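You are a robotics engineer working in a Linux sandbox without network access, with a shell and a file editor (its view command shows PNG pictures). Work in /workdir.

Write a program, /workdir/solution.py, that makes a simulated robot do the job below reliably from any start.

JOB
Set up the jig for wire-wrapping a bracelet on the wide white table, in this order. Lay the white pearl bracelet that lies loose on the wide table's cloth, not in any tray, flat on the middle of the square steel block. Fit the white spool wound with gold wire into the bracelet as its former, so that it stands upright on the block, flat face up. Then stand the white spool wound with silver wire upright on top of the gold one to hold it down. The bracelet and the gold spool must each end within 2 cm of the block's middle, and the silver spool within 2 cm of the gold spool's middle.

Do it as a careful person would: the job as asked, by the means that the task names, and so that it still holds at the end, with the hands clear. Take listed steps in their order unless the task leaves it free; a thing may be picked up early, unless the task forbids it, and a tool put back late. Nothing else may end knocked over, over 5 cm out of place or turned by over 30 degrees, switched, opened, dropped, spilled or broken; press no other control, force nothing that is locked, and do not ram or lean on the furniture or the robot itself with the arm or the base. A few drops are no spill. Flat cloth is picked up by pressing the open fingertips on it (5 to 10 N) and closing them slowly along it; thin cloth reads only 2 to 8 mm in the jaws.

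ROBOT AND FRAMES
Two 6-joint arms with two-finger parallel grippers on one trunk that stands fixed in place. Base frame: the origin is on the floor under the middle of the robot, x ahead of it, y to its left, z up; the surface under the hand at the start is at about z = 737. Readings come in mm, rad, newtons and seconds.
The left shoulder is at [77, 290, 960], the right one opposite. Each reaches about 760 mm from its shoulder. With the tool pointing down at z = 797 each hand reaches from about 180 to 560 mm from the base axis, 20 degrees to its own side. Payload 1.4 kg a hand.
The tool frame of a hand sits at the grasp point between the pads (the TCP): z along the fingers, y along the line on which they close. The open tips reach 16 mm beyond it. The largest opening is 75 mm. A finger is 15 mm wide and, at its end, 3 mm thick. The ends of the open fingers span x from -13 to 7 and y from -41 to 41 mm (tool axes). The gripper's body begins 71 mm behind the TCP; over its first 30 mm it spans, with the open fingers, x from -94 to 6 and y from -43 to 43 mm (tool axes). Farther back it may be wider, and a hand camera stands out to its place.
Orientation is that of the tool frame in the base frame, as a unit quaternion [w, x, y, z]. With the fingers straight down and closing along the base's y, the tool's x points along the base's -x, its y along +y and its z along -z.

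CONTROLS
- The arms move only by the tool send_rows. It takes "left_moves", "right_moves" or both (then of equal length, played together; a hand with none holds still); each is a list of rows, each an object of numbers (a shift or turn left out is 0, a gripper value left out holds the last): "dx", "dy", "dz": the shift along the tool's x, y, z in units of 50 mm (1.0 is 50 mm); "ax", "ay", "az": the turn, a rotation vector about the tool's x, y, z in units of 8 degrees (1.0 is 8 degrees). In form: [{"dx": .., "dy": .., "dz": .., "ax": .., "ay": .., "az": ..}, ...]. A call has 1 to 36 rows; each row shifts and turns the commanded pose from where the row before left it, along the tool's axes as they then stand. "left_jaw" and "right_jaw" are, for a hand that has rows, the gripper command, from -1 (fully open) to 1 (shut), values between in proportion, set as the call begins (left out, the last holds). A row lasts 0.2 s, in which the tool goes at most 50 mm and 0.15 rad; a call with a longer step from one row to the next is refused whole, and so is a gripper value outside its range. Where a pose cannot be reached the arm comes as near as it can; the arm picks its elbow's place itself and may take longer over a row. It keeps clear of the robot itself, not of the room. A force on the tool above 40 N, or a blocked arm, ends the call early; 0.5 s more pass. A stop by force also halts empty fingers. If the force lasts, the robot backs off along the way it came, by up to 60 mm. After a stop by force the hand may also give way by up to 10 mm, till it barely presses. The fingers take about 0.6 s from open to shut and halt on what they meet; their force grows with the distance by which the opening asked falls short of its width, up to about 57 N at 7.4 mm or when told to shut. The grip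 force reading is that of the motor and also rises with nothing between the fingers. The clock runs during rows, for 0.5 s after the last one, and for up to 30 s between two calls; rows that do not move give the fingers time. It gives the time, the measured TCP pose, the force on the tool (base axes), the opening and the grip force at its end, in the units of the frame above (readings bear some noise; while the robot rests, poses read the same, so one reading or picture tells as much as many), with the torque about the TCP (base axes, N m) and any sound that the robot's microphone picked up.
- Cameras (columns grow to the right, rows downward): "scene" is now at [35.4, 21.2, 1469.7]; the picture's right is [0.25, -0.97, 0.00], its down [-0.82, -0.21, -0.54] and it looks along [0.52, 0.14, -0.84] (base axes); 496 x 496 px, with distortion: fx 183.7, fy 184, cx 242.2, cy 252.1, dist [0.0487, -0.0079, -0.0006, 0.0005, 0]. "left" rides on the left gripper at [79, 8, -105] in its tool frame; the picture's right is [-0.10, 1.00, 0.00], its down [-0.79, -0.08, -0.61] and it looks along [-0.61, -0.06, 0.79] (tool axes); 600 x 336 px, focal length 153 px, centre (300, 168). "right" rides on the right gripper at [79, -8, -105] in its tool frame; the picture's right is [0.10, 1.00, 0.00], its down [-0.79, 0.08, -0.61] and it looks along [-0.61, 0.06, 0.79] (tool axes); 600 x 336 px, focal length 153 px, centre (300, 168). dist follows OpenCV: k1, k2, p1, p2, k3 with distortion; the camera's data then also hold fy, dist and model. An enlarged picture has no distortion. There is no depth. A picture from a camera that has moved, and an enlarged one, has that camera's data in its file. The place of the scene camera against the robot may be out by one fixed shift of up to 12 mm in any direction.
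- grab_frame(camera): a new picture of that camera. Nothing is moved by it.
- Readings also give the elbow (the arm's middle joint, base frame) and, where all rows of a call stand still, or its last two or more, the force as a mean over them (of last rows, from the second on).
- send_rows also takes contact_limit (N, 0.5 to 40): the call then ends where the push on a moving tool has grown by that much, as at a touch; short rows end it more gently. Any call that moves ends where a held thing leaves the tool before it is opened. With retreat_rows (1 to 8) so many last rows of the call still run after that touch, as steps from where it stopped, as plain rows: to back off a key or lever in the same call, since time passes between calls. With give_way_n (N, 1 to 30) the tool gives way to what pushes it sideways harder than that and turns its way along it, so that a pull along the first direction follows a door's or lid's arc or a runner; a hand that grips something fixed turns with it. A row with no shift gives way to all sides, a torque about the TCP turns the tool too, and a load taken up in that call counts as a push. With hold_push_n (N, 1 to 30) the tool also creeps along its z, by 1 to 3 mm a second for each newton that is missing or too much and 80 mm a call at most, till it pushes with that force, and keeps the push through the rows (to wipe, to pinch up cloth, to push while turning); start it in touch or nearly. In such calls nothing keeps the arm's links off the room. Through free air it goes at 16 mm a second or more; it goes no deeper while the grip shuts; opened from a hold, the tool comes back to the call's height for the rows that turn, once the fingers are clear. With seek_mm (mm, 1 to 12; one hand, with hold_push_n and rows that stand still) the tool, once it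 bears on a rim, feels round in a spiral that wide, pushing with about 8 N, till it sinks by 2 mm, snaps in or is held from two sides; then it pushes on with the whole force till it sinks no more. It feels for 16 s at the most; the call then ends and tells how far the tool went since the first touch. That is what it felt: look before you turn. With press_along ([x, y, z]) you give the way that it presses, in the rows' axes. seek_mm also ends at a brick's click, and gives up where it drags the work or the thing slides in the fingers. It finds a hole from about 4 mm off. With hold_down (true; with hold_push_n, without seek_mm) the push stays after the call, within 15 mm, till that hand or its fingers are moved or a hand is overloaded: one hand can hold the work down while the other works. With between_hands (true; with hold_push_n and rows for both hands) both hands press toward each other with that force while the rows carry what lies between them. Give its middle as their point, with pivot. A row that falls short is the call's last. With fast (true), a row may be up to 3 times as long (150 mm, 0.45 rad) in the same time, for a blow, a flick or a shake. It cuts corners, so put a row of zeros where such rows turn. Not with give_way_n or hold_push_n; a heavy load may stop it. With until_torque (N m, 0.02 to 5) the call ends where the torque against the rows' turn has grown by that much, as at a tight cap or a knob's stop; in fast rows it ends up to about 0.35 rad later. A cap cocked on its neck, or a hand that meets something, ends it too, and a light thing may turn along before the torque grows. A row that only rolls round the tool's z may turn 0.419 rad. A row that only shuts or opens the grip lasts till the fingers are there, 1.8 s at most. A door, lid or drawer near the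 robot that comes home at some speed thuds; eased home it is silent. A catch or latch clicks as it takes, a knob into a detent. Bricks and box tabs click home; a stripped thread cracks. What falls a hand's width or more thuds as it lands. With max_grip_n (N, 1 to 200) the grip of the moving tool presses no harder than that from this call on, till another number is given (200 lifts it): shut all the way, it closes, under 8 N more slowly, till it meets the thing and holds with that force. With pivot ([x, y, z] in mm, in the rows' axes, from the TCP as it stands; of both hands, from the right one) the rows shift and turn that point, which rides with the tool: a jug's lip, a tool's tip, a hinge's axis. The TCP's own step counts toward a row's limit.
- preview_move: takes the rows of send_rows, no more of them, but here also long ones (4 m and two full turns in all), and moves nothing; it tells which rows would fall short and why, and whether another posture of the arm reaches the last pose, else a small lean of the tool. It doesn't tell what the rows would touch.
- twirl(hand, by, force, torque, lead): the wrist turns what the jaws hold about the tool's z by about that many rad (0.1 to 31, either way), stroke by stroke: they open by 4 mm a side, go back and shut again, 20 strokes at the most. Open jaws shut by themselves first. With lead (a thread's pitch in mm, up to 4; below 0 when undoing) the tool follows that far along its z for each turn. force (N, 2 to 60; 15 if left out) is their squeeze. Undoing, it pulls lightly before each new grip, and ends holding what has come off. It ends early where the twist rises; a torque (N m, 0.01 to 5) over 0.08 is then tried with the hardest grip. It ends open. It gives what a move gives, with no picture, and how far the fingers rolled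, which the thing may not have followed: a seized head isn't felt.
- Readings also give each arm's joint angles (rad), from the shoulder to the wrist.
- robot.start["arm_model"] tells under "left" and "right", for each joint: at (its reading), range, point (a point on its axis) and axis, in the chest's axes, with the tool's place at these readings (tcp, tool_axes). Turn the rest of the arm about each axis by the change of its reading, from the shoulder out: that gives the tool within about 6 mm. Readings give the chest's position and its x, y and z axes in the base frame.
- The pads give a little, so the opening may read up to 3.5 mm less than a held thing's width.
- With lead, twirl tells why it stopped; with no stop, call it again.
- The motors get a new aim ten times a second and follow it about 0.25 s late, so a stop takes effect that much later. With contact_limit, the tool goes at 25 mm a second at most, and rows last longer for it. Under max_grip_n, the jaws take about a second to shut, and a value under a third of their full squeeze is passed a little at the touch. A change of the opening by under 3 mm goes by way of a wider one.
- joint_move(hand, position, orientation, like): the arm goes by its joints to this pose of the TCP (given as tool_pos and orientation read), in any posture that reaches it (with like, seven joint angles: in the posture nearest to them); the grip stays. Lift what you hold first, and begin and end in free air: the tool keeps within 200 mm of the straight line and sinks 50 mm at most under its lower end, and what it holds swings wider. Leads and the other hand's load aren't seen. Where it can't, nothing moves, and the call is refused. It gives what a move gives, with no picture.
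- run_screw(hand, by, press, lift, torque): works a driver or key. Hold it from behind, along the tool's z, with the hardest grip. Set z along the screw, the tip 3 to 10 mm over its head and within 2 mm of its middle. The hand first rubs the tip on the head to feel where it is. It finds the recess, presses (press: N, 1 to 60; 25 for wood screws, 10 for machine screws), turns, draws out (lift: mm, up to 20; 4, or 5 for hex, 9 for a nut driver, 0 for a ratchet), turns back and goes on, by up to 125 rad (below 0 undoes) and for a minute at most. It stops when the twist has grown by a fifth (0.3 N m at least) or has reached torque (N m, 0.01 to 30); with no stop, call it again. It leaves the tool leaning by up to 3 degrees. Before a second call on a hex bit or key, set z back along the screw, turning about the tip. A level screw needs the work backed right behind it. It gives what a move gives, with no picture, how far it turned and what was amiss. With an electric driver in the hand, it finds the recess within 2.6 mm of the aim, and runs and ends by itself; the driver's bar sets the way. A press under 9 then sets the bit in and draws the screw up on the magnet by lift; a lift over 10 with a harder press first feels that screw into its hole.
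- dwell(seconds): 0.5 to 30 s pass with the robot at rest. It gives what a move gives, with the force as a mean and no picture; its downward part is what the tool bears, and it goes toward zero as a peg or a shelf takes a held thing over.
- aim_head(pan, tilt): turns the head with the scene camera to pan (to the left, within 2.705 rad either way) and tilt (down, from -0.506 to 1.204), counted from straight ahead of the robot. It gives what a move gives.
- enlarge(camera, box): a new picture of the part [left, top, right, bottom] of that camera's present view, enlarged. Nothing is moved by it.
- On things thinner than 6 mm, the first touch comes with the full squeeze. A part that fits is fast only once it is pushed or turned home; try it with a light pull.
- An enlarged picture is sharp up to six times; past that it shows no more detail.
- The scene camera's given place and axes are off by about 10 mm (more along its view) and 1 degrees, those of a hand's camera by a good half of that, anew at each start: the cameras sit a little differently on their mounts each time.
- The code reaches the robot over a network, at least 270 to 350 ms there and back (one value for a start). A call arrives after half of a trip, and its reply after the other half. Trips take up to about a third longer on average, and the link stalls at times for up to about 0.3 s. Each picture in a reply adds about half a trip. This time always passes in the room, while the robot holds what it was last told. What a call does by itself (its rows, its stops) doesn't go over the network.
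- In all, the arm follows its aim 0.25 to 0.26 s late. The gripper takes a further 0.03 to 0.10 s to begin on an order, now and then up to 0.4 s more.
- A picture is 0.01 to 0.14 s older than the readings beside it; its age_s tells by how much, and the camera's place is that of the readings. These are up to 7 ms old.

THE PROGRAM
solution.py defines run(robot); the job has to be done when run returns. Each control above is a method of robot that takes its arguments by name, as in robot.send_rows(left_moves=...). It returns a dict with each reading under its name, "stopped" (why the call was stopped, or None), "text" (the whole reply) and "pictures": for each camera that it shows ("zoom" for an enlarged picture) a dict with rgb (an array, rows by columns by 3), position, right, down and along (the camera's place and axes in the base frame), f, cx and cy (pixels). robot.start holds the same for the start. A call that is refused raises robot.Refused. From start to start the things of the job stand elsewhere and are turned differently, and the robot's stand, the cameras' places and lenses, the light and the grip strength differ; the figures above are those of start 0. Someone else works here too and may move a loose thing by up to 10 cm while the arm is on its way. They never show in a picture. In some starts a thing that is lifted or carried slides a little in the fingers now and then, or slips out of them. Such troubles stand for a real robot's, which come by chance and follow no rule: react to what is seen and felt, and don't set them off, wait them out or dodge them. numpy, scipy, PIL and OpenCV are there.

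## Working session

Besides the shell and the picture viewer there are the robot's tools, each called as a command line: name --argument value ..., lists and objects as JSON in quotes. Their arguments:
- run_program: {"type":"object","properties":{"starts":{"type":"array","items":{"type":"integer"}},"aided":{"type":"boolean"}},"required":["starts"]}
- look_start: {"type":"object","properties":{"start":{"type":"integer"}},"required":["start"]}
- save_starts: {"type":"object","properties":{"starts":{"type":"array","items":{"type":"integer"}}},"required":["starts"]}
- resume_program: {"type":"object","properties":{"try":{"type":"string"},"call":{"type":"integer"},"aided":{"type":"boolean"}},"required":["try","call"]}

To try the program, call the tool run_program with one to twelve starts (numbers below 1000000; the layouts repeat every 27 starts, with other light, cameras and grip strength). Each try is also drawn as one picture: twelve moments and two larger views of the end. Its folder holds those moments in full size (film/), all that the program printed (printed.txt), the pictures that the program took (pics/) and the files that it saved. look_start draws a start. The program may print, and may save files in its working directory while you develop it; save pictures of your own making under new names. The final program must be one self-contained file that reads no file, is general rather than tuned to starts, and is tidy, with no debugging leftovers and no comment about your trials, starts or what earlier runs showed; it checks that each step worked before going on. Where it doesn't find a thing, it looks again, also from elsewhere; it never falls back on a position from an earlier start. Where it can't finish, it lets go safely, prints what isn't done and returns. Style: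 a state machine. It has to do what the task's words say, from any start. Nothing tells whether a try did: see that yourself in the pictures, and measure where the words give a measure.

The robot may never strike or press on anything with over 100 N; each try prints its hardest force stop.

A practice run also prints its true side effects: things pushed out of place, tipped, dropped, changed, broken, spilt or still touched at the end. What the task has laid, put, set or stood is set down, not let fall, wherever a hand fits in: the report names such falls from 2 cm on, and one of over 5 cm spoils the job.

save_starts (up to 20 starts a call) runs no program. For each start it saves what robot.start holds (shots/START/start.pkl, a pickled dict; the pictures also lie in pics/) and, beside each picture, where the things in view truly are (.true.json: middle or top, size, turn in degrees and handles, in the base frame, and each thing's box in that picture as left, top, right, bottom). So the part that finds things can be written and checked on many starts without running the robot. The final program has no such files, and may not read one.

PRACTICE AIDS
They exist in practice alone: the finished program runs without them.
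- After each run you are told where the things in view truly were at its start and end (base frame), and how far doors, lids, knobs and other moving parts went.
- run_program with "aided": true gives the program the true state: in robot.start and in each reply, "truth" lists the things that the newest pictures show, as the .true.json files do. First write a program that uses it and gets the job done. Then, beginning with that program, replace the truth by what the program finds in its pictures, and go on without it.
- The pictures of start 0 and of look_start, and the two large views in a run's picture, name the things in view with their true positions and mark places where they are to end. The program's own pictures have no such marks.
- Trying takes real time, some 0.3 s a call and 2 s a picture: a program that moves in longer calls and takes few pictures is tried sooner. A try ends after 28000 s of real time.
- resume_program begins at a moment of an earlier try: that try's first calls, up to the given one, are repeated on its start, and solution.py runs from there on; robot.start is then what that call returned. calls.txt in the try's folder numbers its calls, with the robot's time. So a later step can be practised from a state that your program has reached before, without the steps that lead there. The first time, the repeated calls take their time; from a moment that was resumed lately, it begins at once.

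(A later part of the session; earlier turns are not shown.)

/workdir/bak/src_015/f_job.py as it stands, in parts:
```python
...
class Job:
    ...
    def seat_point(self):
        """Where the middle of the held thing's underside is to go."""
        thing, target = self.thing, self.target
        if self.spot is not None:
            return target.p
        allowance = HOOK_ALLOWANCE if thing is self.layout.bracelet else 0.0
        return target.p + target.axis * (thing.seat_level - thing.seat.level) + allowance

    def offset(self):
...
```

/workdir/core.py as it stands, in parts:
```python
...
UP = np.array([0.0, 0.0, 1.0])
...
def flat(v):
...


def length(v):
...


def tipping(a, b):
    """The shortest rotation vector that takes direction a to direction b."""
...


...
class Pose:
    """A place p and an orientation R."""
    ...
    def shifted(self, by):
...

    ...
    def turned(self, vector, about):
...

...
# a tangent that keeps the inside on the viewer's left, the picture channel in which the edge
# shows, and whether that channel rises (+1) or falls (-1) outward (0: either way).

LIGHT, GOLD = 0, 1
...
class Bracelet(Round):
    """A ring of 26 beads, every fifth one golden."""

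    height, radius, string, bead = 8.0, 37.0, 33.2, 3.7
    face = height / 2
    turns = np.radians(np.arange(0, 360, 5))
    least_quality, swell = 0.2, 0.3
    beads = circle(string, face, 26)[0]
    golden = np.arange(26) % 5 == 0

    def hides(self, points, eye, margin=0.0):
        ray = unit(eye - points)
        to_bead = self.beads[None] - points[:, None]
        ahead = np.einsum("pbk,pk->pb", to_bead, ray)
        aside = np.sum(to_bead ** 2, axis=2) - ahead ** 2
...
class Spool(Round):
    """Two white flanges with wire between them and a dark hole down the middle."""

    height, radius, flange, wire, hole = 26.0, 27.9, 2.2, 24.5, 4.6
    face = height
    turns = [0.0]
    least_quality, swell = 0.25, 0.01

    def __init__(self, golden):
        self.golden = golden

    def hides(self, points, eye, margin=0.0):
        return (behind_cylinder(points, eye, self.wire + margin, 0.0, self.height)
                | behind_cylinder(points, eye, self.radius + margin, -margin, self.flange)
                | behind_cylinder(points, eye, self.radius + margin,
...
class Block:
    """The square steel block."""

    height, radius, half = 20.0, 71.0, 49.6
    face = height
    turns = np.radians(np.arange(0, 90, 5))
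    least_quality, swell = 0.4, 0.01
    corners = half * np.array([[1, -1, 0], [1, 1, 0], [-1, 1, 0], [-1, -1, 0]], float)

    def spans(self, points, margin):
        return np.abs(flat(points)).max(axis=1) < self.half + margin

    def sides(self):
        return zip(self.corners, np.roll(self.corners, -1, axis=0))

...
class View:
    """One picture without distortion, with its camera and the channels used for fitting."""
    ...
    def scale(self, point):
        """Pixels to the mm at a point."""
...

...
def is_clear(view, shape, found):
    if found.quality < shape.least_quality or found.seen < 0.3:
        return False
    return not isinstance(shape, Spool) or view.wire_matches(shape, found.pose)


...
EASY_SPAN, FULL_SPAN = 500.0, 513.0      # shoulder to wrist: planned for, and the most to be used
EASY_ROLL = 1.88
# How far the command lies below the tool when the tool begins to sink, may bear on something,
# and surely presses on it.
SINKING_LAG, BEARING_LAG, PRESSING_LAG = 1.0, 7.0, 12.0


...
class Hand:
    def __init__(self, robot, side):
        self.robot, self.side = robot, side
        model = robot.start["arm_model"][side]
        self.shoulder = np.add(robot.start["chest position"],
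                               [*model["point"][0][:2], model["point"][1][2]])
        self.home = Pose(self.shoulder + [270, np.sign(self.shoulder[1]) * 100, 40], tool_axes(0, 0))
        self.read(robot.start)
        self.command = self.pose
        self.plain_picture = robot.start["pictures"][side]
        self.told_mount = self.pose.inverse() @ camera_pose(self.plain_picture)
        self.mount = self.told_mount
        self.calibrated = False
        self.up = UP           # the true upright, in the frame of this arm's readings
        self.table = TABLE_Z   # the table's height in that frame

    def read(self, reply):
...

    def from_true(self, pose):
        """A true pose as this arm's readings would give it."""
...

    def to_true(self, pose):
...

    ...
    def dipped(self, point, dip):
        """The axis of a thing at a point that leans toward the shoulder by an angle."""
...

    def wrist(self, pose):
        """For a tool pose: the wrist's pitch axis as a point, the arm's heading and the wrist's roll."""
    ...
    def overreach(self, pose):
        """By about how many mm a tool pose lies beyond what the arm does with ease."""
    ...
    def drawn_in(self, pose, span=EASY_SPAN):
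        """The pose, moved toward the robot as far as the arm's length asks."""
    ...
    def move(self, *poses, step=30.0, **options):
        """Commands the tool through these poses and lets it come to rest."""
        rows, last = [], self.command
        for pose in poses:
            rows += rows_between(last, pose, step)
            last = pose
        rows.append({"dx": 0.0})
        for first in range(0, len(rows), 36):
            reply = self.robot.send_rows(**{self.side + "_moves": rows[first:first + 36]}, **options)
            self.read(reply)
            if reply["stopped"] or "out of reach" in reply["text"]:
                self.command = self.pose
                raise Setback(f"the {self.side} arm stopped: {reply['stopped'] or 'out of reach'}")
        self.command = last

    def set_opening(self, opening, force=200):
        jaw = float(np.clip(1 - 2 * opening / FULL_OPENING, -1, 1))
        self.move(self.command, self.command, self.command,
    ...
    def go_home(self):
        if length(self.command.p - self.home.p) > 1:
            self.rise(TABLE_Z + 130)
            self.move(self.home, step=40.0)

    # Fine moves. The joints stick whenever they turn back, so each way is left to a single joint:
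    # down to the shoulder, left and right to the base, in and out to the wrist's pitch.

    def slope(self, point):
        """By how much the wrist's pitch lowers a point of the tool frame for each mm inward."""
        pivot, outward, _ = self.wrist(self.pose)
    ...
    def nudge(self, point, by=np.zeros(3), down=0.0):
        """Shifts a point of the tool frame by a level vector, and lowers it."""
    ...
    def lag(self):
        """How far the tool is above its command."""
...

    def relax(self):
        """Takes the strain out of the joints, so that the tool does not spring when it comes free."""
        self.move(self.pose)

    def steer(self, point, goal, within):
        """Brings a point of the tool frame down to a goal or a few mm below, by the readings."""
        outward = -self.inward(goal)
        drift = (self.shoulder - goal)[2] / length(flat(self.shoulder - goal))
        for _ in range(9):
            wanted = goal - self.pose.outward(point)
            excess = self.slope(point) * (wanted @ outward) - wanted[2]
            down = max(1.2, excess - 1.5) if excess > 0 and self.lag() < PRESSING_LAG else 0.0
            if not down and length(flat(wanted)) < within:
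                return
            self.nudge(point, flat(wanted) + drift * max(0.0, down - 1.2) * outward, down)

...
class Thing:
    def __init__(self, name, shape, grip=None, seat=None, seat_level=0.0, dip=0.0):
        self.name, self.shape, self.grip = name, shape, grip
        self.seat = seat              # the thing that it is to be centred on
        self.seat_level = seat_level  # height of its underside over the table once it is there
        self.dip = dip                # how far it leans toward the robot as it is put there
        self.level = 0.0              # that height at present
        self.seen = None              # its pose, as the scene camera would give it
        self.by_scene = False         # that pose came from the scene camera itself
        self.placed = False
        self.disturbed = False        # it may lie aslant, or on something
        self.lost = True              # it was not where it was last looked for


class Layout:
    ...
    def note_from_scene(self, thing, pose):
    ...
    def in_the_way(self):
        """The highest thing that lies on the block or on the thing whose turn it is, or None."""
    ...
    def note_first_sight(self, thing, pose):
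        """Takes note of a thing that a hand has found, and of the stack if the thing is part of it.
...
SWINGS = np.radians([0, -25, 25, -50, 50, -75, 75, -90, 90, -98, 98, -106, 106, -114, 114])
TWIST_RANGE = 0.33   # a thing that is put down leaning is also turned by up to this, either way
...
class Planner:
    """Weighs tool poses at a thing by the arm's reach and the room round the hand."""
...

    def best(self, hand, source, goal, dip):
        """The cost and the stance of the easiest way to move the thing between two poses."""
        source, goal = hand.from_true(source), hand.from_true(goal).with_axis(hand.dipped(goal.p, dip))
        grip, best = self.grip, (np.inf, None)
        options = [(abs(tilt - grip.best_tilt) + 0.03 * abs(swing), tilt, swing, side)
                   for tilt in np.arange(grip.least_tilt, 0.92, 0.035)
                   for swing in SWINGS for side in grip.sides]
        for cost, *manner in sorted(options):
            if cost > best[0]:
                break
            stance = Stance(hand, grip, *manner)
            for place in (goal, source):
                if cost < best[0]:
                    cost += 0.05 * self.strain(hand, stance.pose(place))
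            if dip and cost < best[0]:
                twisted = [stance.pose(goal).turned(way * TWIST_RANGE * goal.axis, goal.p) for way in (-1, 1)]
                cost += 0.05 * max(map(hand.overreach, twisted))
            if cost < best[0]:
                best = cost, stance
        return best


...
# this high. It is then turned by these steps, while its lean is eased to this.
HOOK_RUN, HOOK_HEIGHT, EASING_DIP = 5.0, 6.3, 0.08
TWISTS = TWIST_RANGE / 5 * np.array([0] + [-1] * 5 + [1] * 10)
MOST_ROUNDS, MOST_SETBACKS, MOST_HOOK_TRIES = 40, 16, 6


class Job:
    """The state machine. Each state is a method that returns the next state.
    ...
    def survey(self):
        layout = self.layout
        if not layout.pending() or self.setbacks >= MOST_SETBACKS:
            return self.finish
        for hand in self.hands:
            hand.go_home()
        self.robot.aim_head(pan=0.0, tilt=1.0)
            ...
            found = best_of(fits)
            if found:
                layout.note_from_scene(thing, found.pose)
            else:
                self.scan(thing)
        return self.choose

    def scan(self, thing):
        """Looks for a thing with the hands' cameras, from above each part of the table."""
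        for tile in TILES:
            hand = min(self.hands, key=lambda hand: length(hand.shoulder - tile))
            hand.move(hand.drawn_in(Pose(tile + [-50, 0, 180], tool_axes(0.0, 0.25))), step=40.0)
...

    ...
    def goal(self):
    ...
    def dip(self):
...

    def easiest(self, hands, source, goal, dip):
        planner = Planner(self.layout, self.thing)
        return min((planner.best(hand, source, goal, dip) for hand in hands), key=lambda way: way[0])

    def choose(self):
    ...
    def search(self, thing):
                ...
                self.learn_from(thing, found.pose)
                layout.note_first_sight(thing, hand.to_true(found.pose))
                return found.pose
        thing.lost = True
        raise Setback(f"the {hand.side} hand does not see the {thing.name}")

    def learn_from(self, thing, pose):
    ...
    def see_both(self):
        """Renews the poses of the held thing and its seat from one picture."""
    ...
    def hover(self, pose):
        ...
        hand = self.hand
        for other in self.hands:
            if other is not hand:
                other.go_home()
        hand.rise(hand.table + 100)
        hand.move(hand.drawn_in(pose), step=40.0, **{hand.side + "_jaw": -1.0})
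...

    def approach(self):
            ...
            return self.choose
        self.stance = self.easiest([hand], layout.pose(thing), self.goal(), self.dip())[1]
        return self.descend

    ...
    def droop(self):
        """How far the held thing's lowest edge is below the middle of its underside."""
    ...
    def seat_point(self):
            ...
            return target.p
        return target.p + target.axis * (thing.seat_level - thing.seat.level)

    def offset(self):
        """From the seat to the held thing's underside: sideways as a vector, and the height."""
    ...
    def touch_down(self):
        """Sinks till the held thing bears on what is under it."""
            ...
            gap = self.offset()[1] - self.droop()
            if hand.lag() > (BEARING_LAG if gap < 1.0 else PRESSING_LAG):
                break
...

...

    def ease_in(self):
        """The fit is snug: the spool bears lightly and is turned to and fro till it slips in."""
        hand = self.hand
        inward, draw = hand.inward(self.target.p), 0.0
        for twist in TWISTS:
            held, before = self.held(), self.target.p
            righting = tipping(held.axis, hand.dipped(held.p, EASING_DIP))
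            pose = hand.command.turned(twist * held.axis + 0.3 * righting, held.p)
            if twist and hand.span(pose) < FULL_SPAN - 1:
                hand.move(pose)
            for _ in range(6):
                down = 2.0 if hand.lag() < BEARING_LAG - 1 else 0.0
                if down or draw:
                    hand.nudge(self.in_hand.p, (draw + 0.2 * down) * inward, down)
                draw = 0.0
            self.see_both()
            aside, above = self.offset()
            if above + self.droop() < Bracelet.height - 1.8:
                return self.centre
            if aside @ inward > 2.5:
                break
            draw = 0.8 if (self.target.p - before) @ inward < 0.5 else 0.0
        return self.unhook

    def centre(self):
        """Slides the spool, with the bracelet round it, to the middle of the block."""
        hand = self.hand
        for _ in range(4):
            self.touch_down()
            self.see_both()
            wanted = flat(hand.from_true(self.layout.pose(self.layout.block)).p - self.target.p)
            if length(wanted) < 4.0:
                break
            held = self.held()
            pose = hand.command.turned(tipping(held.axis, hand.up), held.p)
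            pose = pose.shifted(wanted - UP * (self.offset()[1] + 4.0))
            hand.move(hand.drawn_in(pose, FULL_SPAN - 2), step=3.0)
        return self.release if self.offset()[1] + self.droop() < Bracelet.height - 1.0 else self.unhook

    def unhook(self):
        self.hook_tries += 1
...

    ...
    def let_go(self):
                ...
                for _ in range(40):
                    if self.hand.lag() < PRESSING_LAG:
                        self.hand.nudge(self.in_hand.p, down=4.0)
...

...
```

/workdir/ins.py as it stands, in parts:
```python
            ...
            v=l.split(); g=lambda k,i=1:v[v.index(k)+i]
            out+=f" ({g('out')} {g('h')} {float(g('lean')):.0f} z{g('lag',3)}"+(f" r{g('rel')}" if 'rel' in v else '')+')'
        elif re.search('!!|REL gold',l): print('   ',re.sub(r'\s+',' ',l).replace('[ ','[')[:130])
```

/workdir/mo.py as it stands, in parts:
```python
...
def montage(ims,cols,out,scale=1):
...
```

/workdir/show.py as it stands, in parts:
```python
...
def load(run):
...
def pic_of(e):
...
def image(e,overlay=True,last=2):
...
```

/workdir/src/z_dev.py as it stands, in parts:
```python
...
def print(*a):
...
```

```bash
cd /workdir; python3 - <<'E'
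from show import *
a=load('runs/021_start5'); b=load('runs/021_start3')
def pick(L,lo,hi): return [e for e in L if e['call']=='enlarge' and lo<=e['n']<=hi]
es=pick(a,322,333)[:3]+pick(a,352,352)+pick(b,296,304)[-2:]
print([e['n'] for e in es])
montage([image(e,True) for e in es],3,'v/m.png',0.9)
E
python3 tr.py '021_start5' 322 352 'mv|==' | cut -c1-130
```

```text
[322, 327, 333, 352, 297, 304]
323 mv l p [521. 61.8 797.7] d [14.9 -13.1 -1.2] lag [0.7 4.2 3.8] F [-6.0, 4.1, 0.2] w 53.7 16.5
324 mv l p [521.2 61.6 797.3] d [0.2 -0.2 -0.4] lag [1.6 3.6 5.8] F [-9.7, 5.7, 0.7] w 53.7 16.1
325 mv l p [521.3 61.5 797.3] d [0.1 -0.1 0.] lag [2.4 3.1 8.2] F [-1.3, -0.1, 3.4] w 53.7 16.8
326 mv l p [522.2 62.8 797.9] d [0.9 1.3 0.6] lag [0.9 1.3 0.6] F [0.9, 0.3, 1.2] w 53.7 16.1
328 mv l p [527.5 37.2 798.1] d [5.2 -25.6 0.5] lag [2.3 4.6 6.9] F [-7.7, 5.3, 1.3] w 53.7 15.8 span 510
329 mv l p [527.7 36.7 797.9] d [0.2 -0.5 -0.2] lag [3.2 3.7 9.1] F [-7.9, 4.9, 1.7] w 53.7 16.0 span 510
330 mv l p [528.1 36.5 798.] d [0.4 -0.2 0.1] lag [4.2 3.1 11.6] F [7.3, -3.4, 4.4] w 53.7 16.5 span 510
331 mv l p [527.8 36.6 797.6] d [-0.3 0.1 -0.4] lag [4.7 2.8 13.6] F [-1.0, 0.7, 3.4] w 53.7 16.6 span 510
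332 mv l p [528.3 37.7 798.4] d [0.5 1.1 0.8] lag [0.5 1.1 0.8] F [-2.8, 2.0, 0.0] w 53.7 16.3 span 509
== recover gold
334 mv l p [528.8 37.9 798.7] d [0.2 0. 0.2] lag [0.2 0. 0.2] F [6.4, -4.1, 1.6] w 53.7 16.9 span 509
== put_aside gold
335 mv l p [521.7 42.2 802.9] d [-7.1 4.3 4.2] lag [-3.4 2.4 -13.7] F [11.1, -6.4, -2.6] w 53.7 16.0 span 508
336 mv l p [520.3 43.7 818.3] d [-1.4 1.5 15.4] lag [-3.1 2.9 -12.4] F [4.0, -2.9, -1.6] w 53.7 16.3 span 509
337 mv l p [514.3 63.5 809.4] d [-6. 19.8 -8.9] lag [-3.8 0.7 -11.] F [12.8, -6.5, -1.6] w 53.7 16.6
338 mv l p [516.8 62.5 806.9] d [2.5 -1. -2.5] lag [-1.8 -1.5 0.3] F [0.1, -1.0, 0.9] w 53.7 16.3
339 mv l p [517.5 63. 806.6] d [0.7 0.5 -0.3] lag [-1.8 -1.9 1.8] F [-2.1, -0.2, 0.4] w 53.7 16.2
340 mv l p [519.2 63.4 806.5] d [1.7 0.4 -0.1] lag [-0.4 -1.7 2.8] F [-8.5, 3.0, 0.3] w 53.7 15.8
341 mv l p [518.7 63.2 805.7] d [-0.5 -0.2 -0.8] lag [0.6 -1.8 3.2] F [-2.8, 1.0, 0.7] w 53.7 16.0
342 mv l p [518.9 63. 805.5] d [0.2 -0.2 -0.2] lag [1.7 -2. 4.1] F [4.6, -3.1, 1.7] w 53.7 16.4
343 mv l p [518.7 63.1 805.4] d [-0.2 0.1 -0.1] lag [2.6 -2.1 5.2] F [-2.3, 2.6, 1.6] w 53.7 16.4
344 mv l p [518.4 63.4 805.3] d [-0.3 0.3 -0.1] lag [3.3 -2. 6.3] F [1.8, -0.6, 2.4] w 53.7 15.7
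345 mv l p [518.3 64.1 805.] d [-0.1 0.7 -0.3] lag [3.9 -1.7 8.3] F [-11.2, 5.9, 1.1] w 53.7 16.7
346 mv l p [518.3 63.5 805.1] d [0. -0.6 0.1] lag [4.6 -2.6 10.8] F [-1.0, -0.4, 3.5] w 53.7 16.4
347 mv l p [518.5 63.6 805.] d [0.2 0.1 -0.1] lag [5.6 -2.9 13.1] F [4.9, -2.4, 4.3] w 53.7 15.9
348 mv l p [519.1 63.9 806.] d [0.6 0.3 1.] lag [0.6 0.3 1.] F [2.9, -1.6, 1.0] w 53.7 16.1
== release gold
349 mv l p [519.1 63.9 805.9] d [0. 0. -0.1] lag [0.6 0.3 0.9] F [2.1, -1.9, 0.0] w 74.8 0.0
350 mv l p [519.2 64. 860.5] d [0.1 0.1 54.6] lag [0.7 0.4 -0.4] F [-6.0, 2.6, -1.5] w 74.8 0.1 span 506
== revisit gold
351 mv l p [501. 92.7 834.6] d [-18.2 28.7 -25.9] lag [-1.6 -0.9 -7.] F [7.7, -4.7, -1.5] w 74.8 0.2
== inspect gold
```

View /workdir/v/m.png

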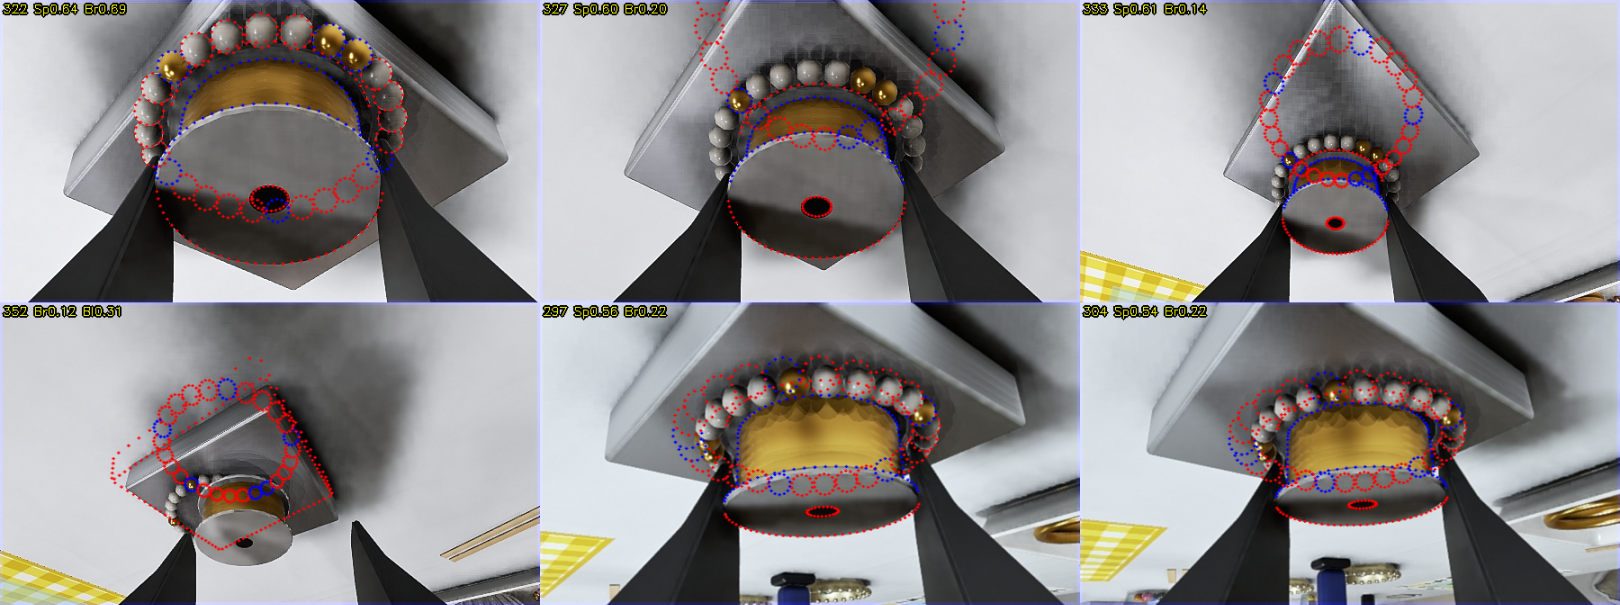

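```bash
cd /workdir; python3 - <<'E'
s=open('ins.py').read()
s=s.replace("""out+=f" ({g('out')} {g('h')} {float(g('lean')):.0f} z{g('lag',3)}"+(f" r{g('rel')}" if 'rel' in v else '')+')'""","""
            if out.startswith(' HOOK') and '(' not in out: r0=float(g('ring'))
            out+=f" ({float(g('out')):.0f} {g('h')} {float(g('lean')):.0f}° d{r0-float(g('ring')):.0f} w{g('lag')}"+(f" r{g('rel')}" if 'rel' in v else '')+')'""".lstrip('\n').lstrip())
open('ins.py','w').write(s)
E
python3 ins.py '021*' | grep HOOK | sed 's/CENTRE.*//'; python3 - <<'E'
import pickle,glob,numpy as np
# quality distribution of accepted hand fits of the ring
import re
for pat in ('track bracelet','search bracelet'):
    q=[]
    for d in glob.glob('/workdir/runs/01[45]*')+glob.glob('/workdir/runs/021*'):
        for l in open(d+'/trace.txt'):
            if pat in l:
                v=[float(x) for x in re.findall(r'Br([\d.]+)/',l)]
                if v: q.append(max(v))
    print(pat,len(q),np.round(np.sort(q)[:25],2))
E
```

```text
 HOOK@147 (5 10.0 8° d0 w-1 r6) (1 6.7 9° d2 w-0 r7) EASE_IN (1 6.7 9° d2 w3 r8) (2 4.6 10° d5 w2 r10) (2 4.4 10° d5 w1 r11) (2 4.2 9° d6 w1 r11) (1 3.7 7° d7 w0 r12) (1 3.9 6° d7 w0 r11) (0 1.6 2° d7 w3 r13) 
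 HOOK@231 (5 7.4 9° d0 w-1 r14) (1 4.1 7° d5 w-1 r15) EASE_IN (2 2.7 6° d6 w-1 r15) 
 HOOK@271 (7 13.8 9° d0 w-0 r15) (-1 8.3 7° d2 w0 r15) EASE_IN (0 7.3 7° d4 w1 r15) (-0 6.5 6° d4 w0 r12) (-0 5.8 5° d5 w1 r10) (0 5.4 5° d5 w2 r9) (0 5.2 5° d6 w1 r11) (-0 2.8 4° d9 w-1 r11) 
 HOOK@342 (5 12.8 9° d0 w0 r1) (-0 9.5 7° d1 w2 r0) EASE_IN (-0 9.5 7° d1 w2 r0) (1 8.8 6° d5 w1 r28) (0 8.4 6° d5 w1 r24) (1 8.3 5° d5 w2 r20) (0 4.3 4° d8 w1 r19) (1 2.6 4° d10 w2 r15) 
 HOOK@410 (6 12.9 9° d0 w-0 r26) (0 8.8 8° d1 w1 r26) EASE_IN (0 8.5 8° d2 w2 r26) (1 8.2 6° d3 w2 r22) (-0 8.3 6° d4 w0 r19) (-0 6.6 5° d5 w1 r15) (0 3.6 4° d6 w1 r12) 
 HOOK@476 (8 10.1 9° d0 w0 r1) (6 7.2 8° d1 w7 r1) EASE_IN (6 7.2 9° d1 w7 r1) (0 7.9 5° d6 w0 r28) (1 8.0 5° d6 w0 r25) (0 5.1 4° d6 w1 r20) (-0 3.0 4° d8 w0 r17) 
 HOOK@515 (5 11.5 9° d0 w-4 r18) (-1 9.2 8° d0 w-2 r18) (-1 9.0 7° d1 w-1 r18) EASE_IN (-2 6.2 6° d4 w1 r16) (3 2.5 5° d7 w1 r15) 
 HOOK@590 (4 13.1 9° d0 w-4 r19) (-0 9.3 7° d2 w-3 r19) EASE_IN (2 3.3 7° d6 w-1 r17) (1 3.1 6° d6 w-2 r15) 
 HOOK@112 (7 10.2 10° d0 w-1 r1) (0 6.8 8° d2 w2 r1) EASE_IN (1 6.7 8° d2 w3 r2) (0 6.8 7° d4 w2 r0) (0 6.7 6° d4 w2 r28) (0 7.0 5° d4 w3 r27) (1 6.6 5° d5 w3 r24) (2 6.3 6° d4 w3 r20) (1 6.2 5° d4 w4 r22) (0 6.2 4° d4 w5 r21) (1 5.7 5° d3 w7 r22) (-0 6.0 4° d3 w8 r22) (1 5.6 5° d3 w9 r22) (0 5.8 4° d3 w9 r22) (0 5.6 5° d3 w10 r22) (0 5.6 5° d4 w10 r21) (-0 6.0 4° d6 w8 r22) (0 6.0 4° d8 w6 r22) UNHOOK
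 HOOK@178 (5 10.4 6° d0 w-0 r21) (-0 6.7 4° d3 w-1 r20) EASE_IN (0 3.5 4° d6 w2 r19) 
 HOOK@238 (4 9.7 8° d0 w-0 r14) (0 8.9 7° d2 w1 r14) EASE_IN (1 1.4 5° d9 w1 r15) 
 HOOK@293 (4 9.5 8° d0 w-4 r27) (1 8.5 7° d3 w-3 r27) EASE_IN (1 6.4 6° d7 w2 r27) (3 6.3 6° d7 w3 r24) (3 5.9 6° d8 w4 r21) (2 5.6 5° d8 w4 r19) (2 5.4 4° d8 w4 r18) (0 1.2 4° d12 w3 r15) 
 HOOK@586 (5 8.6 8° d0 w-1 r24) (1 7.5 6° d5 w-2 r22) EASE_IN (2 4.7 6° d6 w4 r21) (2 4.7 6° d5 w5 r19) (2 4.8 6° d5 w6 r17) (0 1.2 3° d10 w4 r13) 
 HOOK@651 (5 8.8 8° d0 w-0 r18) (0 6.6 7° d4 w-1 r16) EASE_IN (0 2.4 5° d10 w2 r15) 
 HOOK@702 (5 9.2 9° d0 w-5 r4) (1 8.9 7° d5 w-5 r6) EASE_IN (2 6.5 7° d6 w3 r6) (2 6.6 6° d5 w3 r6) (2 6.7 6° d4 w5 r6) (2 6.8 5° d4 w5 r6) (1 6.9 5° d4 w5 r6) (1 8.0 5° d5 w5 r6) (1 7.9 4° d6 w4 r6) (1 7.7 4° d7 w3 r7) (1 7.4 4° d7 w3 r7) (1 7.0 4° d8 w3 r8) (1 6.1 4° d8 w2 r9) (1 0.8 4° d12 w2 r14) 
 HOOK@789 (5 8.5 9° d0 w-2 r18) (1 7.4 7° d4 w-2 r17) EASE_IN (1 0.2 1° d9 w2 r17) 
track bracelet 428 [0.2  0.2  0.21 0.22 0.22 0.23 0.23 0.23 0.24 0.24 0.25 0.3  0.31 0.32
 0.43 0.44 0.44 0.44 0.45 0.46 0.47 0.47 0.48 0.48 0.48]
search bracelet 41 [0.15 0.47 0.47 0.48 0.48 0.48 0.49 0.5  0.52 0.52 0.53 0.56 0.56 0.56
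 0.56 0.56 0.57 0.57 0.58 0.58 0.59 0.59 0.59 0.59 0.59]
```

```bash
cd /workdir; python3 - <<'E'
import pickle,numpy as np
for r in ('015_start0','015_start6'):
    L=pickle.load(open(f'runs/{r}/log.pkl','rb'))
    for i,e in enumerate(L):
        if 'out of reach' in e['r'].get('text',''):
            print(r,e['n'],len(list(e['args'].values())[0]),[l[:400] for l in e['r']['text'].split('\n') if 'reach' in l])
            for x in L[i-4:i+1]:
                if 'right_joint angles' in x['r']: print('  ',x['n'],x['r']['right_tool_pos'],x['r']['right_joint angles'])
S=pickle.load(open('shots/0/start.pkl','rb')); print(S['arm_model']['right']['range'])
E
python3 tr.py '015_start0' 9 22 'mv|==|search|track' | cut -c1-150
```

```text
015_start0 12 35 ['right hand out of reach, approached as far as the arm can: row 7 (row 7: joint 6 at its end (1 is at the shoulder); short by 1.0 mm and 0.105 rad)']
   9 [502.7, -68.5, 857.8] [0.374, 1.054, 0.0, 0.74, 1.347, 1.506, 1.447]
   12 [500.7, -67.9, 844.0] [0.386, 0.894, 0.0, 1.091, 1.152, 1.511, 2.044]
015_start6 12 29 ['right hand out of reach, approached as far as the arm can: row 4 (row 4: joint 6 at its end (1 is at the shoulder); short by 1.0 mm and 0.052 rad)']
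   9 [383.0, -142.5, 854.2] [0.286, 0.386, 0.0, 1.899, 0.836, 1.473, 1.698]
   12 [382.4, -144.8, 846.7] [0.293, 0.347, 0.0, 1.99, 0.782, 1.471, 2.044]
[[-2.58309, 3.01942], [-1.53589, 2.05949], [0.0, 0.0], [0.03491, 3.05433], [-1.53589, 1.53589], [0.03491, 3.10669], [-2.05949, 2.05949]]
9 mv r p [502.7 -68.5 857.8] d [174. 330.8 -142.7] lag [0.8 -2.2 6.4] F [-8.0, -2.4, -0.6] w 74.9 0.1 span 500
search ring [534.4 -45.4 743.7] lean [1.2 2.5] 11 Br0.59/1.0 Br0.59/1.0 Br0.54/1.0 Br0.60/1.0 mount [4.3 3.3 4.5]
== descend ring
12 mv r p [500.7 -67.9 844.] d [-2.8 1.2 -13.6] lag [0. 0. 0.] F [6.3, 3.1, 0.3] w 26.1 0.0
== recover ring
13 mv r p [500.7 -67.8 844.] d [0. 0.1 0.] lag [0. 0.1 0.] F [6.0, 1.7, 1.0] w 26.1 0.0
== revisit ring
== survey ring
14 mv r p [498.7 -68.1 871.2] d [-2. -0.3 27.2] lag [-2. -0.2 -3.8] F [0.9, 0.7, -2.1] w 26.1 0.0
15 mv r p [328.3 -396.5 1000.7] d [-170.4 -328.4 129.5] lag [-1.6 3.4 0.7] F [6.0, 0.4, 2.4] w 26.1 0.0
== approach ring
22 mv r p [497.5 -70.1 864.] d [169.2 326.4 -136.7] lag [1.7 -2.1 13.3] F [-7.0, -3.0, -0.6] w 74.8 0.1
```

```bash
cd /workdir; python3 tr.py '015_start5' 664 682 'mv|==|search|track|held|!!' | cut -c1-135; cat > slips.py <<'E'
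import sys,glob,re
for run in sorted(glob.glob('runs/'+sys.argv[1])):
    cur=None
    for l in open(run+'/trace.txt'):
        if l.startswith('== grasp'): cur=[l.split()[2]]
        elif cur is not None and l.startswith('  held') and len(cur)<4: cur.append(re.sub(r'\s+',' ',l[7:l.index(']')+1]))
        elif cur is not None and (l.startswith('== release') or l.startswith('!!')):
            print(run[5:],*cur,'SLIP '+l.split()[1] if 'left the tool' in l else l.strip()[:50] if l[0]=='!' else ''); cur=None
E
python3 slips.py '01[5]*' | grep -v brace; python3 slips.py '021*' | grep -v brace
```

```text
664 mv l p [413.8 -34.4 875.8] d [86.1 -436.8 -118.6] lag [3.4 3.5 10.7] F [-1.4, 1.7, -1.0] w 74.8 0.1
search gold [410.4 -47.3 745.4] lean [-2.6 -1.4] 665 Sp0.60/1.0 Sp0.60/1.0 Sp0.60/1.0 Sp0.60/1.0 mount [-0.2 1.3 1.]
== descend gold
666 mv l p [415.8 -43. 824.8] d [2.5 -8. -50.4] lag [7.8 1.3 13.4] F [0.9, 0.2, 1.3] w 74.8 0.0
track gold [408.3 -46.7 745.8] lean [-2.5 -1.3] 667 Sp0.60/1.0
668 mv l p [412.7 -41.5 820.2] d [-3. 1.7 -4.6] lag [5.1 2.3 8.6] F [-6.0, 4.6, -0.3] w 74.8 0.2
669 mv l p [406.2 -43.8 799.1] d [-6.5 -2.3 -21.1] lag [5.7 1.5 9.8] F [-6.5, 7.9, 0.4] w 74.8 0.2
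670 mv l p [406. -43.9 797.4] d [-0.2 -0.1 -1.7] lag [6.3 0.4 10.6] F [-0.1, 0.2, 1.1] w 74.8 0.1
671 mv l p [405.4 -43.7 796.7] d [-0.6 0.2 -0.7] lag [6.2 -0.5 11.] F [-2.5, 3.2, 1.2] w 74.8 0.1
672 mv l p [404.7 -43.8 795.8] d [-0.7 -0.1 -0.9] lag [5.4 -1.5 11.3] F [-0.6, 1.8, 1.9] w 74.8 0.0
673 mv l p [405.6 -42.6 795.7] d [0.9 1.2 -0.1] lag [5.5 -1.3 12.3] F [-2.7, 1.2, 1.3] w 74.8 0.0
track gold [408.8 -44.2 744.9] lean [-2.1 -1.1] 674 Sp0.63/1.0
track gold [408.8 -44.2 744.9] lean [-2. -1.2] 675 Sp0.64/1.0
== grasp gold
676 mv l p [404. -42.2 791.6] d [-2.1 0.3 -3.9] lag [3.9 -0.9 8.2] F [-1.4, -0.7, 0.1] w 0.2 0.0
!! grasp: the fingers missed the gold
== recover gold
677 mv l p [405.1 -41.1 792.2] d [1.1 1.1 0.6] lag [1.1 1.1 0.6] F [-1.0, 1.3, -0.7] w 0.2 0.0
678 mv l p [405.8 -41.2 791.3] d [0.7 -0.1 -0.9] lag [1.8 1. -0.3] F [4.4, -4.6, -1.2] w 74.5 0.0
679 mv l p [405.3 -39.1 844.1] d [-0.5 2.1 52.8] lag [1.3 3.1 -0.8] F [-3.6, 1.9, -2.8] w 74.5 0.0
search gold [408.9 -46.5 745.9] lean [-2.6 -1.4] 680 Sp0.21/1.0 Sp0.13/1.0 Sp0.58/1.0 Sp0.58/1.0 Sp0.58/1.0 mount [-0.2 1.3 1.]
== revisit gold
681 mv l p [405.2 -39.5 844.2] d [-0. -0.2 0.6] lag [1.2 2.7 -0.7] F [-1.5, 1.0, -2.3] w 74.5 0.1
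682 mv l p [531.2 55.4 847.6] d [126. 94.9 3.4] lag [-0.9 0.4 2.7] F [0.8, -0.5, -0.3] w 74.5 0.1
== inspect gold
== survey gold
015_start0 gold [-1.6 0.1 23.1] [-0.8 0.3 22.5] SLIP carry:
015_start0 gold [ 1.9 0. 24.4] [ 2.8 0.3 23.7] [ 2.3 0.4 24.1] 
015_start0 silver [ 1.3 0.2 29.3] SLIP lift:
015_start0 silver [ 2. -0. 30.6] [ 2.4 0.1 30.3] [ 1.9 0.1 30.2] 
015_start3 gold [ 6.9 -0.4 27.5] [ 7.9 -0.1 26.6] [ 8.4 -0.1 26.4] 
015_start3 silver [14.5 -0.5 28.2] [15.6 -0.5 27. ] [15.7 -0.4 26.8] 
015_start5 gold [12.2 -0.3 23.9] [12.7 0. 23.1] [12.6 -0.2 23.3] 
015_start5 gold [ 2.9 -0.3 30.8] [ 3.6 -0.2 30. ] [ 3.6 -0.3 30. ] 
015_start5 gold [ 4. -0.3 31.9] [ 4.4 -0.3 31.6] SLIP put_aside:
015_start5 gold [ 5.5 -0.3 29.1] [ 5.6 -0.2 29. ] 
015_start5 gold [ 4.2 -0.2 28.9] [ 4.8 -0.1 28.2] [ 5.7 0.2 34.6] 
015_start5 gold [ 6.3 0.3 37. ] [ 7.1 0.3 36.2] 
015_start5 gold !! grasp: the fingers missed the gold spool
015_start5 gold [ 2.9 -0.3 29.6] [ 3.5 -0.1 29.5] SLIP carry:
015_start5 gold [ 0.8 -0.3 30.6] [ 1.4 -0.2 30. ] SLIP carry:
015_start5 gold [ 3.3 -0.3 30.6] [ 3.4 -0.2 30.3] [ 3.1 -0.3 30.7] 
015_start5 silver [ 4.5 -0.2 31.1] [ 5.7 -0.1 29.7] [ 5.6 -0.1 30. ] 
015_start6 gold [ 8.5 -0.1 24. ] [ 9.6 0.2 22.5] [ 9.6 0.1 22.5] 
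015_start6 silver [ 9.2 -0.2 30. ] [10.3 -0.2 28.7] [10.4 -0.2 28.5] 
021_start3 gold [11.9 -0.2 30.9] [13.1 -0.2 29.5] SLIP carry:
021_start3 gold [ 7.8 -0.1 29.7] [ 8.9 0.1 28.4] [ 8.9 0.1 28.5] 
021_start3 gold [ 9.6 0. 25.6] [ 9.5 -0. 25.4] [ 9.6 -0.1 25.1] 
021_start3 gold [12. 0.2 24.6] [12.5 -0. 23.9] [12.5 -0.2 24. ] 
021_start3 gold [10.7 0.3 29.2] [11.1 0.1 28.8] [10.9 0.2 28.9] 
021_start3 gold [11.4 -0.1 28.8] [12. -0.2 28.2] [12. -0.2 28.2] 
021_start3 gold [12. 0.1 26.5] [12.6 0.3 25.8] [12.5 0.4 26. ] 
021_start5 gold [10.2 -0.3 21.9] [10.7 -0.2 21.2] [10.7 -0.2 21.3] 
021_start5 gold [ 2.8 -0.2 28.5] [ 3.5 0. 27.9] [ 3.3 -0. 28.1] 
021_start5 gold [ 4.5 0.1 29.6] [ 4.8 0.1 29.4] 
021_start5 gold [ 3.1 -0.2 28.4] [ 3.6 -0.2 27.8] [ 3.6 -0.2 27.9] 
021_start5 gold [ 4.3 -0.5 28.7] [ 4.9 -0.4 28. ] [ 4.8 -0.4 28.2] 
021_start5 gold [ 3.6 -0.3 29.7] [ 4.3 -0.3 29. ] [ 4. -0.3 29.5] 
021_start5 gold [ 3.5 -0. 29.6] [ 4.3 -0. 28.9] [ 4. -0.1 29.2] 
```

```bash
cd /workdir; cat > lags.py <<'E'
import sys,glob,re,numpy as np
for run in sorted(sum((glob.glob('runs/'+a) for a in sys.argv[1:]),[])):
    out=[];cur=None
    for l in open(run+'/trace.txt'):
        if l.startswith('=='):
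            if cur and len(cur[2])>1: out.append(f"{cur[0]} {cur[1]}: "+' '.join(cur[2]))
            st=l.split()[1]; cur=[st[:4]+' '+l.split()[2][:4],'',[]] if st in('descend','align') else None
        m=re.match(r'\s+(\d+) mv (.) \S+ p \[(.*?)\] d \[(.*?)\] lag \[(.*?)\]',l)
        if m and cur:
            p,d,g=(np.array(x.split(),float) for x in m.groups()[2:])
            cur[1]=f'{m.group(2)}{p[0]:.0f},{p[1]:.0f}'
            if d[2]<-1.5: cur[2].append(f'{g[2]:.0f}')
    print(run[5:]); print('  '+' | '.join(out[:14]))
E
python3 lags.py '015*' '021*'
```

```text
015_start0
  desc brac r511,-64: 11 10 11 10 13 | alig brac r383,-94: 7 7 8 | desc gold l539,92: 8 5 5 9 10 5 | desc gold l494,40: 9 3 6 6 9 7 1 | alig gold l414,-78: 1 4 2 0 | alig gold l414,-80: 0 2 5 4 2 | desc silv r363,36: 10 5 5 8 7 | desc silv r359,30: 6 2 3 4 3 3 | alig silv r407,-79: 3 3
015_start3
  desc brac l424,-137: 10 6 8 6 3 6 7 6 9 9 | alig brac l567,-18: 5 7 4 6 1 | desc gold l560,112: 8 4 4 4 8 9 7 4 | alig gold l593,0: -14 -10 -0 -2 -4 | desc silv l413,1: 4 3 5 6 5 3 4 3 2 | alig silv l590,4: 1 -3 -4
015_start5
  desc brac l357,9: 6 3 6 6 5 3 5 | alig brac l498,66: -9 1 6 5 | desc gold l624,47: 9 5 10 7 5 -1 | alig gold l518,60: 0 0 4 2 | desc gold l510,62: 8 4 8 8 8 6 | alig gold l508,66: -6 -1 | alig gold l502,71: -8 2 2 | alig gold l494,72: 0 3 4 3 | desc gold l483,76: 6 3 4 4 6 5 4 | desc gold l476,51: 12 7 9 8 8 10 9 | desc brac l450,85: 12 6 10 8 9 9 9 | alig brac l498,63: -4 3 10 | desc gold l407,-41: 13 8 12 11 8 10 9 | alig gold l532,53: 6 7 2 2 3
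015_start6
  desc brac r383,-165: 9 4 4 5 4 6 | alig brac r541,-90: 7 5 8 8 | desc gold l624,118: 5 3 9 6 6 8 4 2 -1 | alig gold l562,-54: 3 1 -0 2 0 | alig gold l558,-54: 1 5 2 -0 | desc silv r434,141: 11 7 10 9 9 8 7 | alig silv r548,-58: -11 6 5
021_start3
  desc brac l423,-135: 10 4 10 6 4 7 8 7 6 | alig brac l562,-16: 3 -3 -1 0 | desc gold l392,106: 3 0 1 2 3 2 | desc gold l473,67: 11 5 7 8 8 8 9 7 | alig gold l590,2: 1 4 2 | desc gold l589,4: 7 12 8 3 2 7 5 8 | alig gold l584,6: 1 8 6 4 2 3 | alig gold l581,8: -6 5 3 | desc gold l590,7: 7 11 6 8 9 2 | alig gold l583,12: -2 7 | desc gold l579,14: 5 13 10 9 12 | alig gold l574,14: -9 5 5 | desc gold l586,6: 8 10 10 10 14 | alig gold l583,9: 6 7 5
021_start5
  desc brac l359,10: 7 5 4 5 3 6 | alig brac l494,66: 6 5 5 6 4 | desc gold l624,48: 8 7 9 7 7 8 7 | alig gold l513,63: -9 1 3 | desc gold l529,57: 4 2 -4 1 2 | alig gold l520,63: -11 2 1 | desc gold l519,60: 6 2 4 4 -1 4 6 4 | desc gold l518,60: 6 3 5 3 3 3 | desc brac l511,9: 4 -0 0 3 0 -4 -2 8 | desc gold l408,-43: 6 2 4 4 6 3 | alig gold l524,58: 1 1 1 -1 3 | desc gold l524,53: 4 4 2 4 0 -0 | alig gold l522,57: -10 -0 | desc gold l518,54: 6 3 7 6 5 4
```

```bash
cd /workdir; python3 - <<'E'
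def sub(path,*pairs):
    s=open(path).read()
    for a,b in pairs:
        assert s.count(a)==1,(path,a,s.count(a)); s=s.replace(a,b)
    open(path,'w').write(s)
sub('src/b_shapes.py',
 ("least_quality, swell = 0.2, 0.3","least_quality, swell = (0.19, 0.33), 0.3"),
 ("least_quality, swell = 0.25, 0.01","least_quality, swell = (0.2, 0.33), 0.01"),
 ("least_quality, swell = 0.4, 0.01","least_quality, swell = (0.38, 0.42), 0.01"))
sub('src/a_head.py',
 ("# shows, and whether that channel rises (+1) or falls (-1) outward (0: either way).\n",
  "# shows, and whether that channel rises (+1) or falls (-1) outward (0: either way). least_quality\n# is what a fit must reach in a far and in a close view; swell is how far the edges may spread.\n"))
sub('src/c_vision.py',
 ("    if found.quality < shape.least_quality or found.seen < 0.3:\n",
  "    least = np.interp(view.scale(found.pose.p), (1.3, 2.0), shape.least_quality)\n    if found.quality < least or found.seen < 0.3:\n"))
sub('src/d_hand.py',
 ('''# How far the command lies below the tool when the tool begins to sink, may bear on something,
# and surely presses on it.
SINKING_LAG, BEARING_LAG, PRESSING_LAG = 1.0, 7.0, 12.0
''','''SINKING_LAG = 1.0                        # the tool sinks once its command lies at least this far below it
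BEARING, PRESSING = 3.0, 10.0            # the load when it may bear on something, and surely presses
'''),
 ('''        self.command = self.pose
        self.plain_picture''','''        self.command = self.pose
        self.command_known = True
        self.sinking_lags = []
        self.start_angles = robot.start[side + "_joint angles"]
        self.plain_picture'''),
 ("        rows, last = [], self.command\n","        rows, last, height = [], self.command, self.pose.p[2]\n"),
 ('''                self.command = self.pose
                raise''','''                self.command, self.command_known = self.pose, False
                raise'''),
 ('''        self.command = last
''','''        self.command = last
        if self.pose.p[2] < height - 1.5:
            self.sinking_lags = self.sinking_lags[-2:] + [self.lag()]
'''),
 ('''            self.move(self.home, step=40.0)
''','''            self.move(self.home, step=40.0)
        if not self.command_known:
            x, y, z, w = map(float, Rotation.from_matrix(self.home.R).as_quat())
            self.read(self.robot.joint_move(hand=self.side, position=self.home.p.tolist(),
                                            orientation=[w, x, y, z], like=self.start_angles))
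            self.command_known = True
'''),
 ('''    def relax(self):''','''    def load(self):
        """How much greater the lag is than when the tool last sank."""
        return self.lag() - max([SINKING_LAG] + self.sinking_lags)

    def relax(self):'''),
 ("self.lag() < PRESSING_LAG","self.load() < PRESSING"))
sub('src/e_plan.py',
 ("        self.lost = True              # it was not where it was last looked for\n",
  "        self.lost = True              # it was not where it was last looked for\n        self.misses = 0               # how often in a row a hand has looked for it in vain\n"),
 ("    def best(self, hand, source, goal, dip):","    def best(self, hand, source, goal, dip, swings):"),
 ("for swing in SWINGS for side","for swing in swings for side"))
s=open('src/f_job.py').read()
old=s[s.index("    def ease_in(self):"):s.index("    def unhook(self):")]
sub('src/f_job.py',
 (old,'''    def ease_in(self):
        """The fit is snug: the spool bears lightly and is turned to and fro till it slips in."""
        hand = self.hand
        inward, draw = hand.inward(self.target.p), 0.0
        for count, twist in enumerate(TWISTS):
            held, before = self.held(), self.target.p
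            righting = tipping(held.axis, hand.dipped(held.p, EASING_DIP))
            pose = hand.command.turned(twist * held.axis + 0.3 * righting, held.p)
            if twist and hand.overreach(pose) < FULL_SPAN - EASY_SPAN - 1:
                hand.move(pose)
            for _ in range(6):
                down = 2.0 if hand.load() < BEARING - 1.5 + 0.2 * count else 0.0
                if down or draw:
                    hand.nudge(self.in_hand.p, (draw + 0.2 * down) * inward, down)
                draw = 0.0
            self.see_both()
            if self.is_inside():
                return self.centre
            if self.offset()[0] @ inward > 2.5:
                break
            draw = 0.8 if (self.target.p - before) @ inward < 0.5 else 0.0
        return self.unhook

    def is_inside(self):
        return self.offset()[1] + self.droop() < Bracelet.height - 1.8

    def centre(self):
        """Slides the spool, with the bracelet round it, back to the block's middle if it has strayed."""
        hand, layout = self.hand, self.layout
        self.touch_down()
        wanted = flat(hand.from_true(layout.pose(layout.block)).p - self.target.p)
        if length(wanted) < MOST_STRAY:
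            return self.release
        before, pressed = self.held().p, hand.command.shifted(UP * (hand.load() - 2 * BEARING))
        hand.move(pressed, hand.drawn_in(pressed.shifted(wanted), FULL_SPAN - 2), step=3.0)
        self.touch_down()
        self.target = self.target.shifted(flat(self.held().p - before))
        self.see_both()
        return self.release if self.offset()[1] < Bracelet.face else self.unhook

'''),
 ('''HOOK_RUN, HOOK_HEIGHT, EASING_DIP = 5.0, 6.3, 0.08
TWISTS = TWIST_RANGE / 5 * np.array([0] + [-1] * 5 + [1] * 10)
''','''HOOK_RUN, HOOK_HEIGHT, EASING_DIP = 5.0, 6.3, 0.08
TWISTS = TWIST_RANGE / 5 * np.array([0] + [-1] * 6 + [1] * 12 + [-1] * 6)
# This draws the bracelet along. It is therefore laid a little beyond the middle, and slid back if it
# still ends this far off.
HOOK_ALLOWANCE, MOST_STRAY = np.array([5.0, 0.0, 0.0]), 9.0
'''),
 ('''        return target.p + target.axis * (thing.seat_level - thing.seat.level)
''','''        allowance = HOOK_ALLOWANCE if thing is self.layout.bracelet else 0.0
        return target.p + target.axis * (thing.seat_level - thing.seat.level) + allowance
'''),
 ("if hand.lag() > (BEARING_LAG if gap < 1.0 else PRESSING_LAG):","if hand.load() > (BEARING if gap < 1.0 else PRESSING):"),
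 ("if self.hand.lag() < PRESSING_LAG:","if self.hand.load() < PRESSING:"),
 ('''            if found:
                layout.note_from_scene(thing, found.pose)
            else:
                self.scan(thing)
''','''            if found and thing.misses % 3 < 2:
                layout.note_from_scene(thing, found.pose)
            elif not thing.seen or layout.in_the_way() in (None, thing):
                self.scan(thing)
'''),
 ('''        """Looks for a thing with the hands' cameras, from above each part of the table."""
''','''        """Looks for a thing with the hands' cameras, from above each part of the table."""
        thing.misses = 0
'''),
 ('''    def easiest(self, hands, source, goal, dip):
        planner = Planner(self.layout, self.thing)
        return min((planner.best(hand, source, goal, dip) for hand in hands), key=lambda way: way[0])
''','''    def easiest(self, hands, source, goal, dip, swings=SWINGS):
        planner = Planner(self.layout, self.thing)
        return min((planner.best(hand, source, goal, dip, swings) for hand in hands), key=lambda way: way[0])
'''),
 ('''                layout.note_first_sight(thing, hand.to_true(found.pose))
                return found.pose
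        thing.lost = True
''','''                layout.note_first_sight(thing, hand.to_true(found.pose))
                thing.misses = 0
                return found.pose
        thing.lost, thing.misses = True, thing.misses + 1
'''),
 ('''        for other in self.hands:
            if other is not hand:
                other.go_home()
''','''        for other in self.hands:
            if other is not hand or abs(hand.wrist(pose)[2] - hand.wrist(hand.command)[2]) > 2.4:
                other.go_home()
'''),
 ('''        self.stance = self.easiest([hand], layout.pose(thing), self.goal(), self.dip())[1]
''','''        swings = SWINGS[np.abs(SWINGS - self.stance.swing) < 0.5]
        self.stance = self.easiest([hand], layout.pose(thing), self.goal(), self.dip(), swings)[1]
'''))
E
./build.sh; grep -n "_LAG" core.py; python3 -c "import core"; python3 - <<'E'
import pickle,glob,numpy as np
from show import *
L=load('runs/015_start0')
for e in L:
    if e['call']=='enlarge' and e['fits'] and e['n']<70:
        v=View(pic_of(e)); f=max(e['fits'],key=lambda f:f[4])
        if 'cam' in e: v.camera=Pose(*e['cam'])
        print(e['n'],e['args']['camera'],f[0][:2],'%.2f'%f[4],'scale %.2f'%v.scale(f[2]),end=' | ')
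E
```

```text
539:SINKING_LAG, BEARING_LAG, PRESSING_LAG = 1.0, 7.0, 12.0
680:            down += max(0.0, SINKING_LAG - self.lag())
700:            down = max(1.2, excess - 1.5) if excess > 0 and self.lag() < PRESSING_LAG else 0.0
1245:            if hand.lag() > (BEARING_LAG if gap < 1.0 else PRESSING_LAG):
1279:                down = 2.0 if hand.lag() < BEARING_LAG - 1 else 0.0
1410:                    if self.hand.lag() < PRESSING_LAG:
8 scene Bl 0.64 scale 1.24 | 10 right Fi 0.82 scale 4.24 | 11 right Br 0.60 scale 2.61 | 21 scene Bl 0.64 scale 1.24 | 23 right Br 0.60 scale 2.62 | 25 right Br 0.58 scale 3.42 | 30 right Br 0.54 scale 3.41 | 35 right Br 0.50 scale 3.40 | 37 right Br 0.51 scale 3.41 | 39 right Br 0.25 scale 3.32 | 42 right Br 0.22 scale 3.28 | 44 right Br 0.26 scale 3.31 | 45 right Bl 0.83 scale 1.95 | 46 right Bl 0.83 scale 1.50 | 48 right Bl 0.82 scale 1.51 | 53 right Bl 0.81 scale 1.71 | 59 right Bl 0.75 scale 1.78 | 65 right Bl 0.85 scale 1.91 | Traceback (most recent call last):
  File "<stdin>", line 10, in <module>
  File "<stdin>", line 4, in sub
AssertionError: ('src/a_head.py', '# shows, and whether that channel rises (+1) or falls (-1) outward (0: either way).\n', 0)
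```

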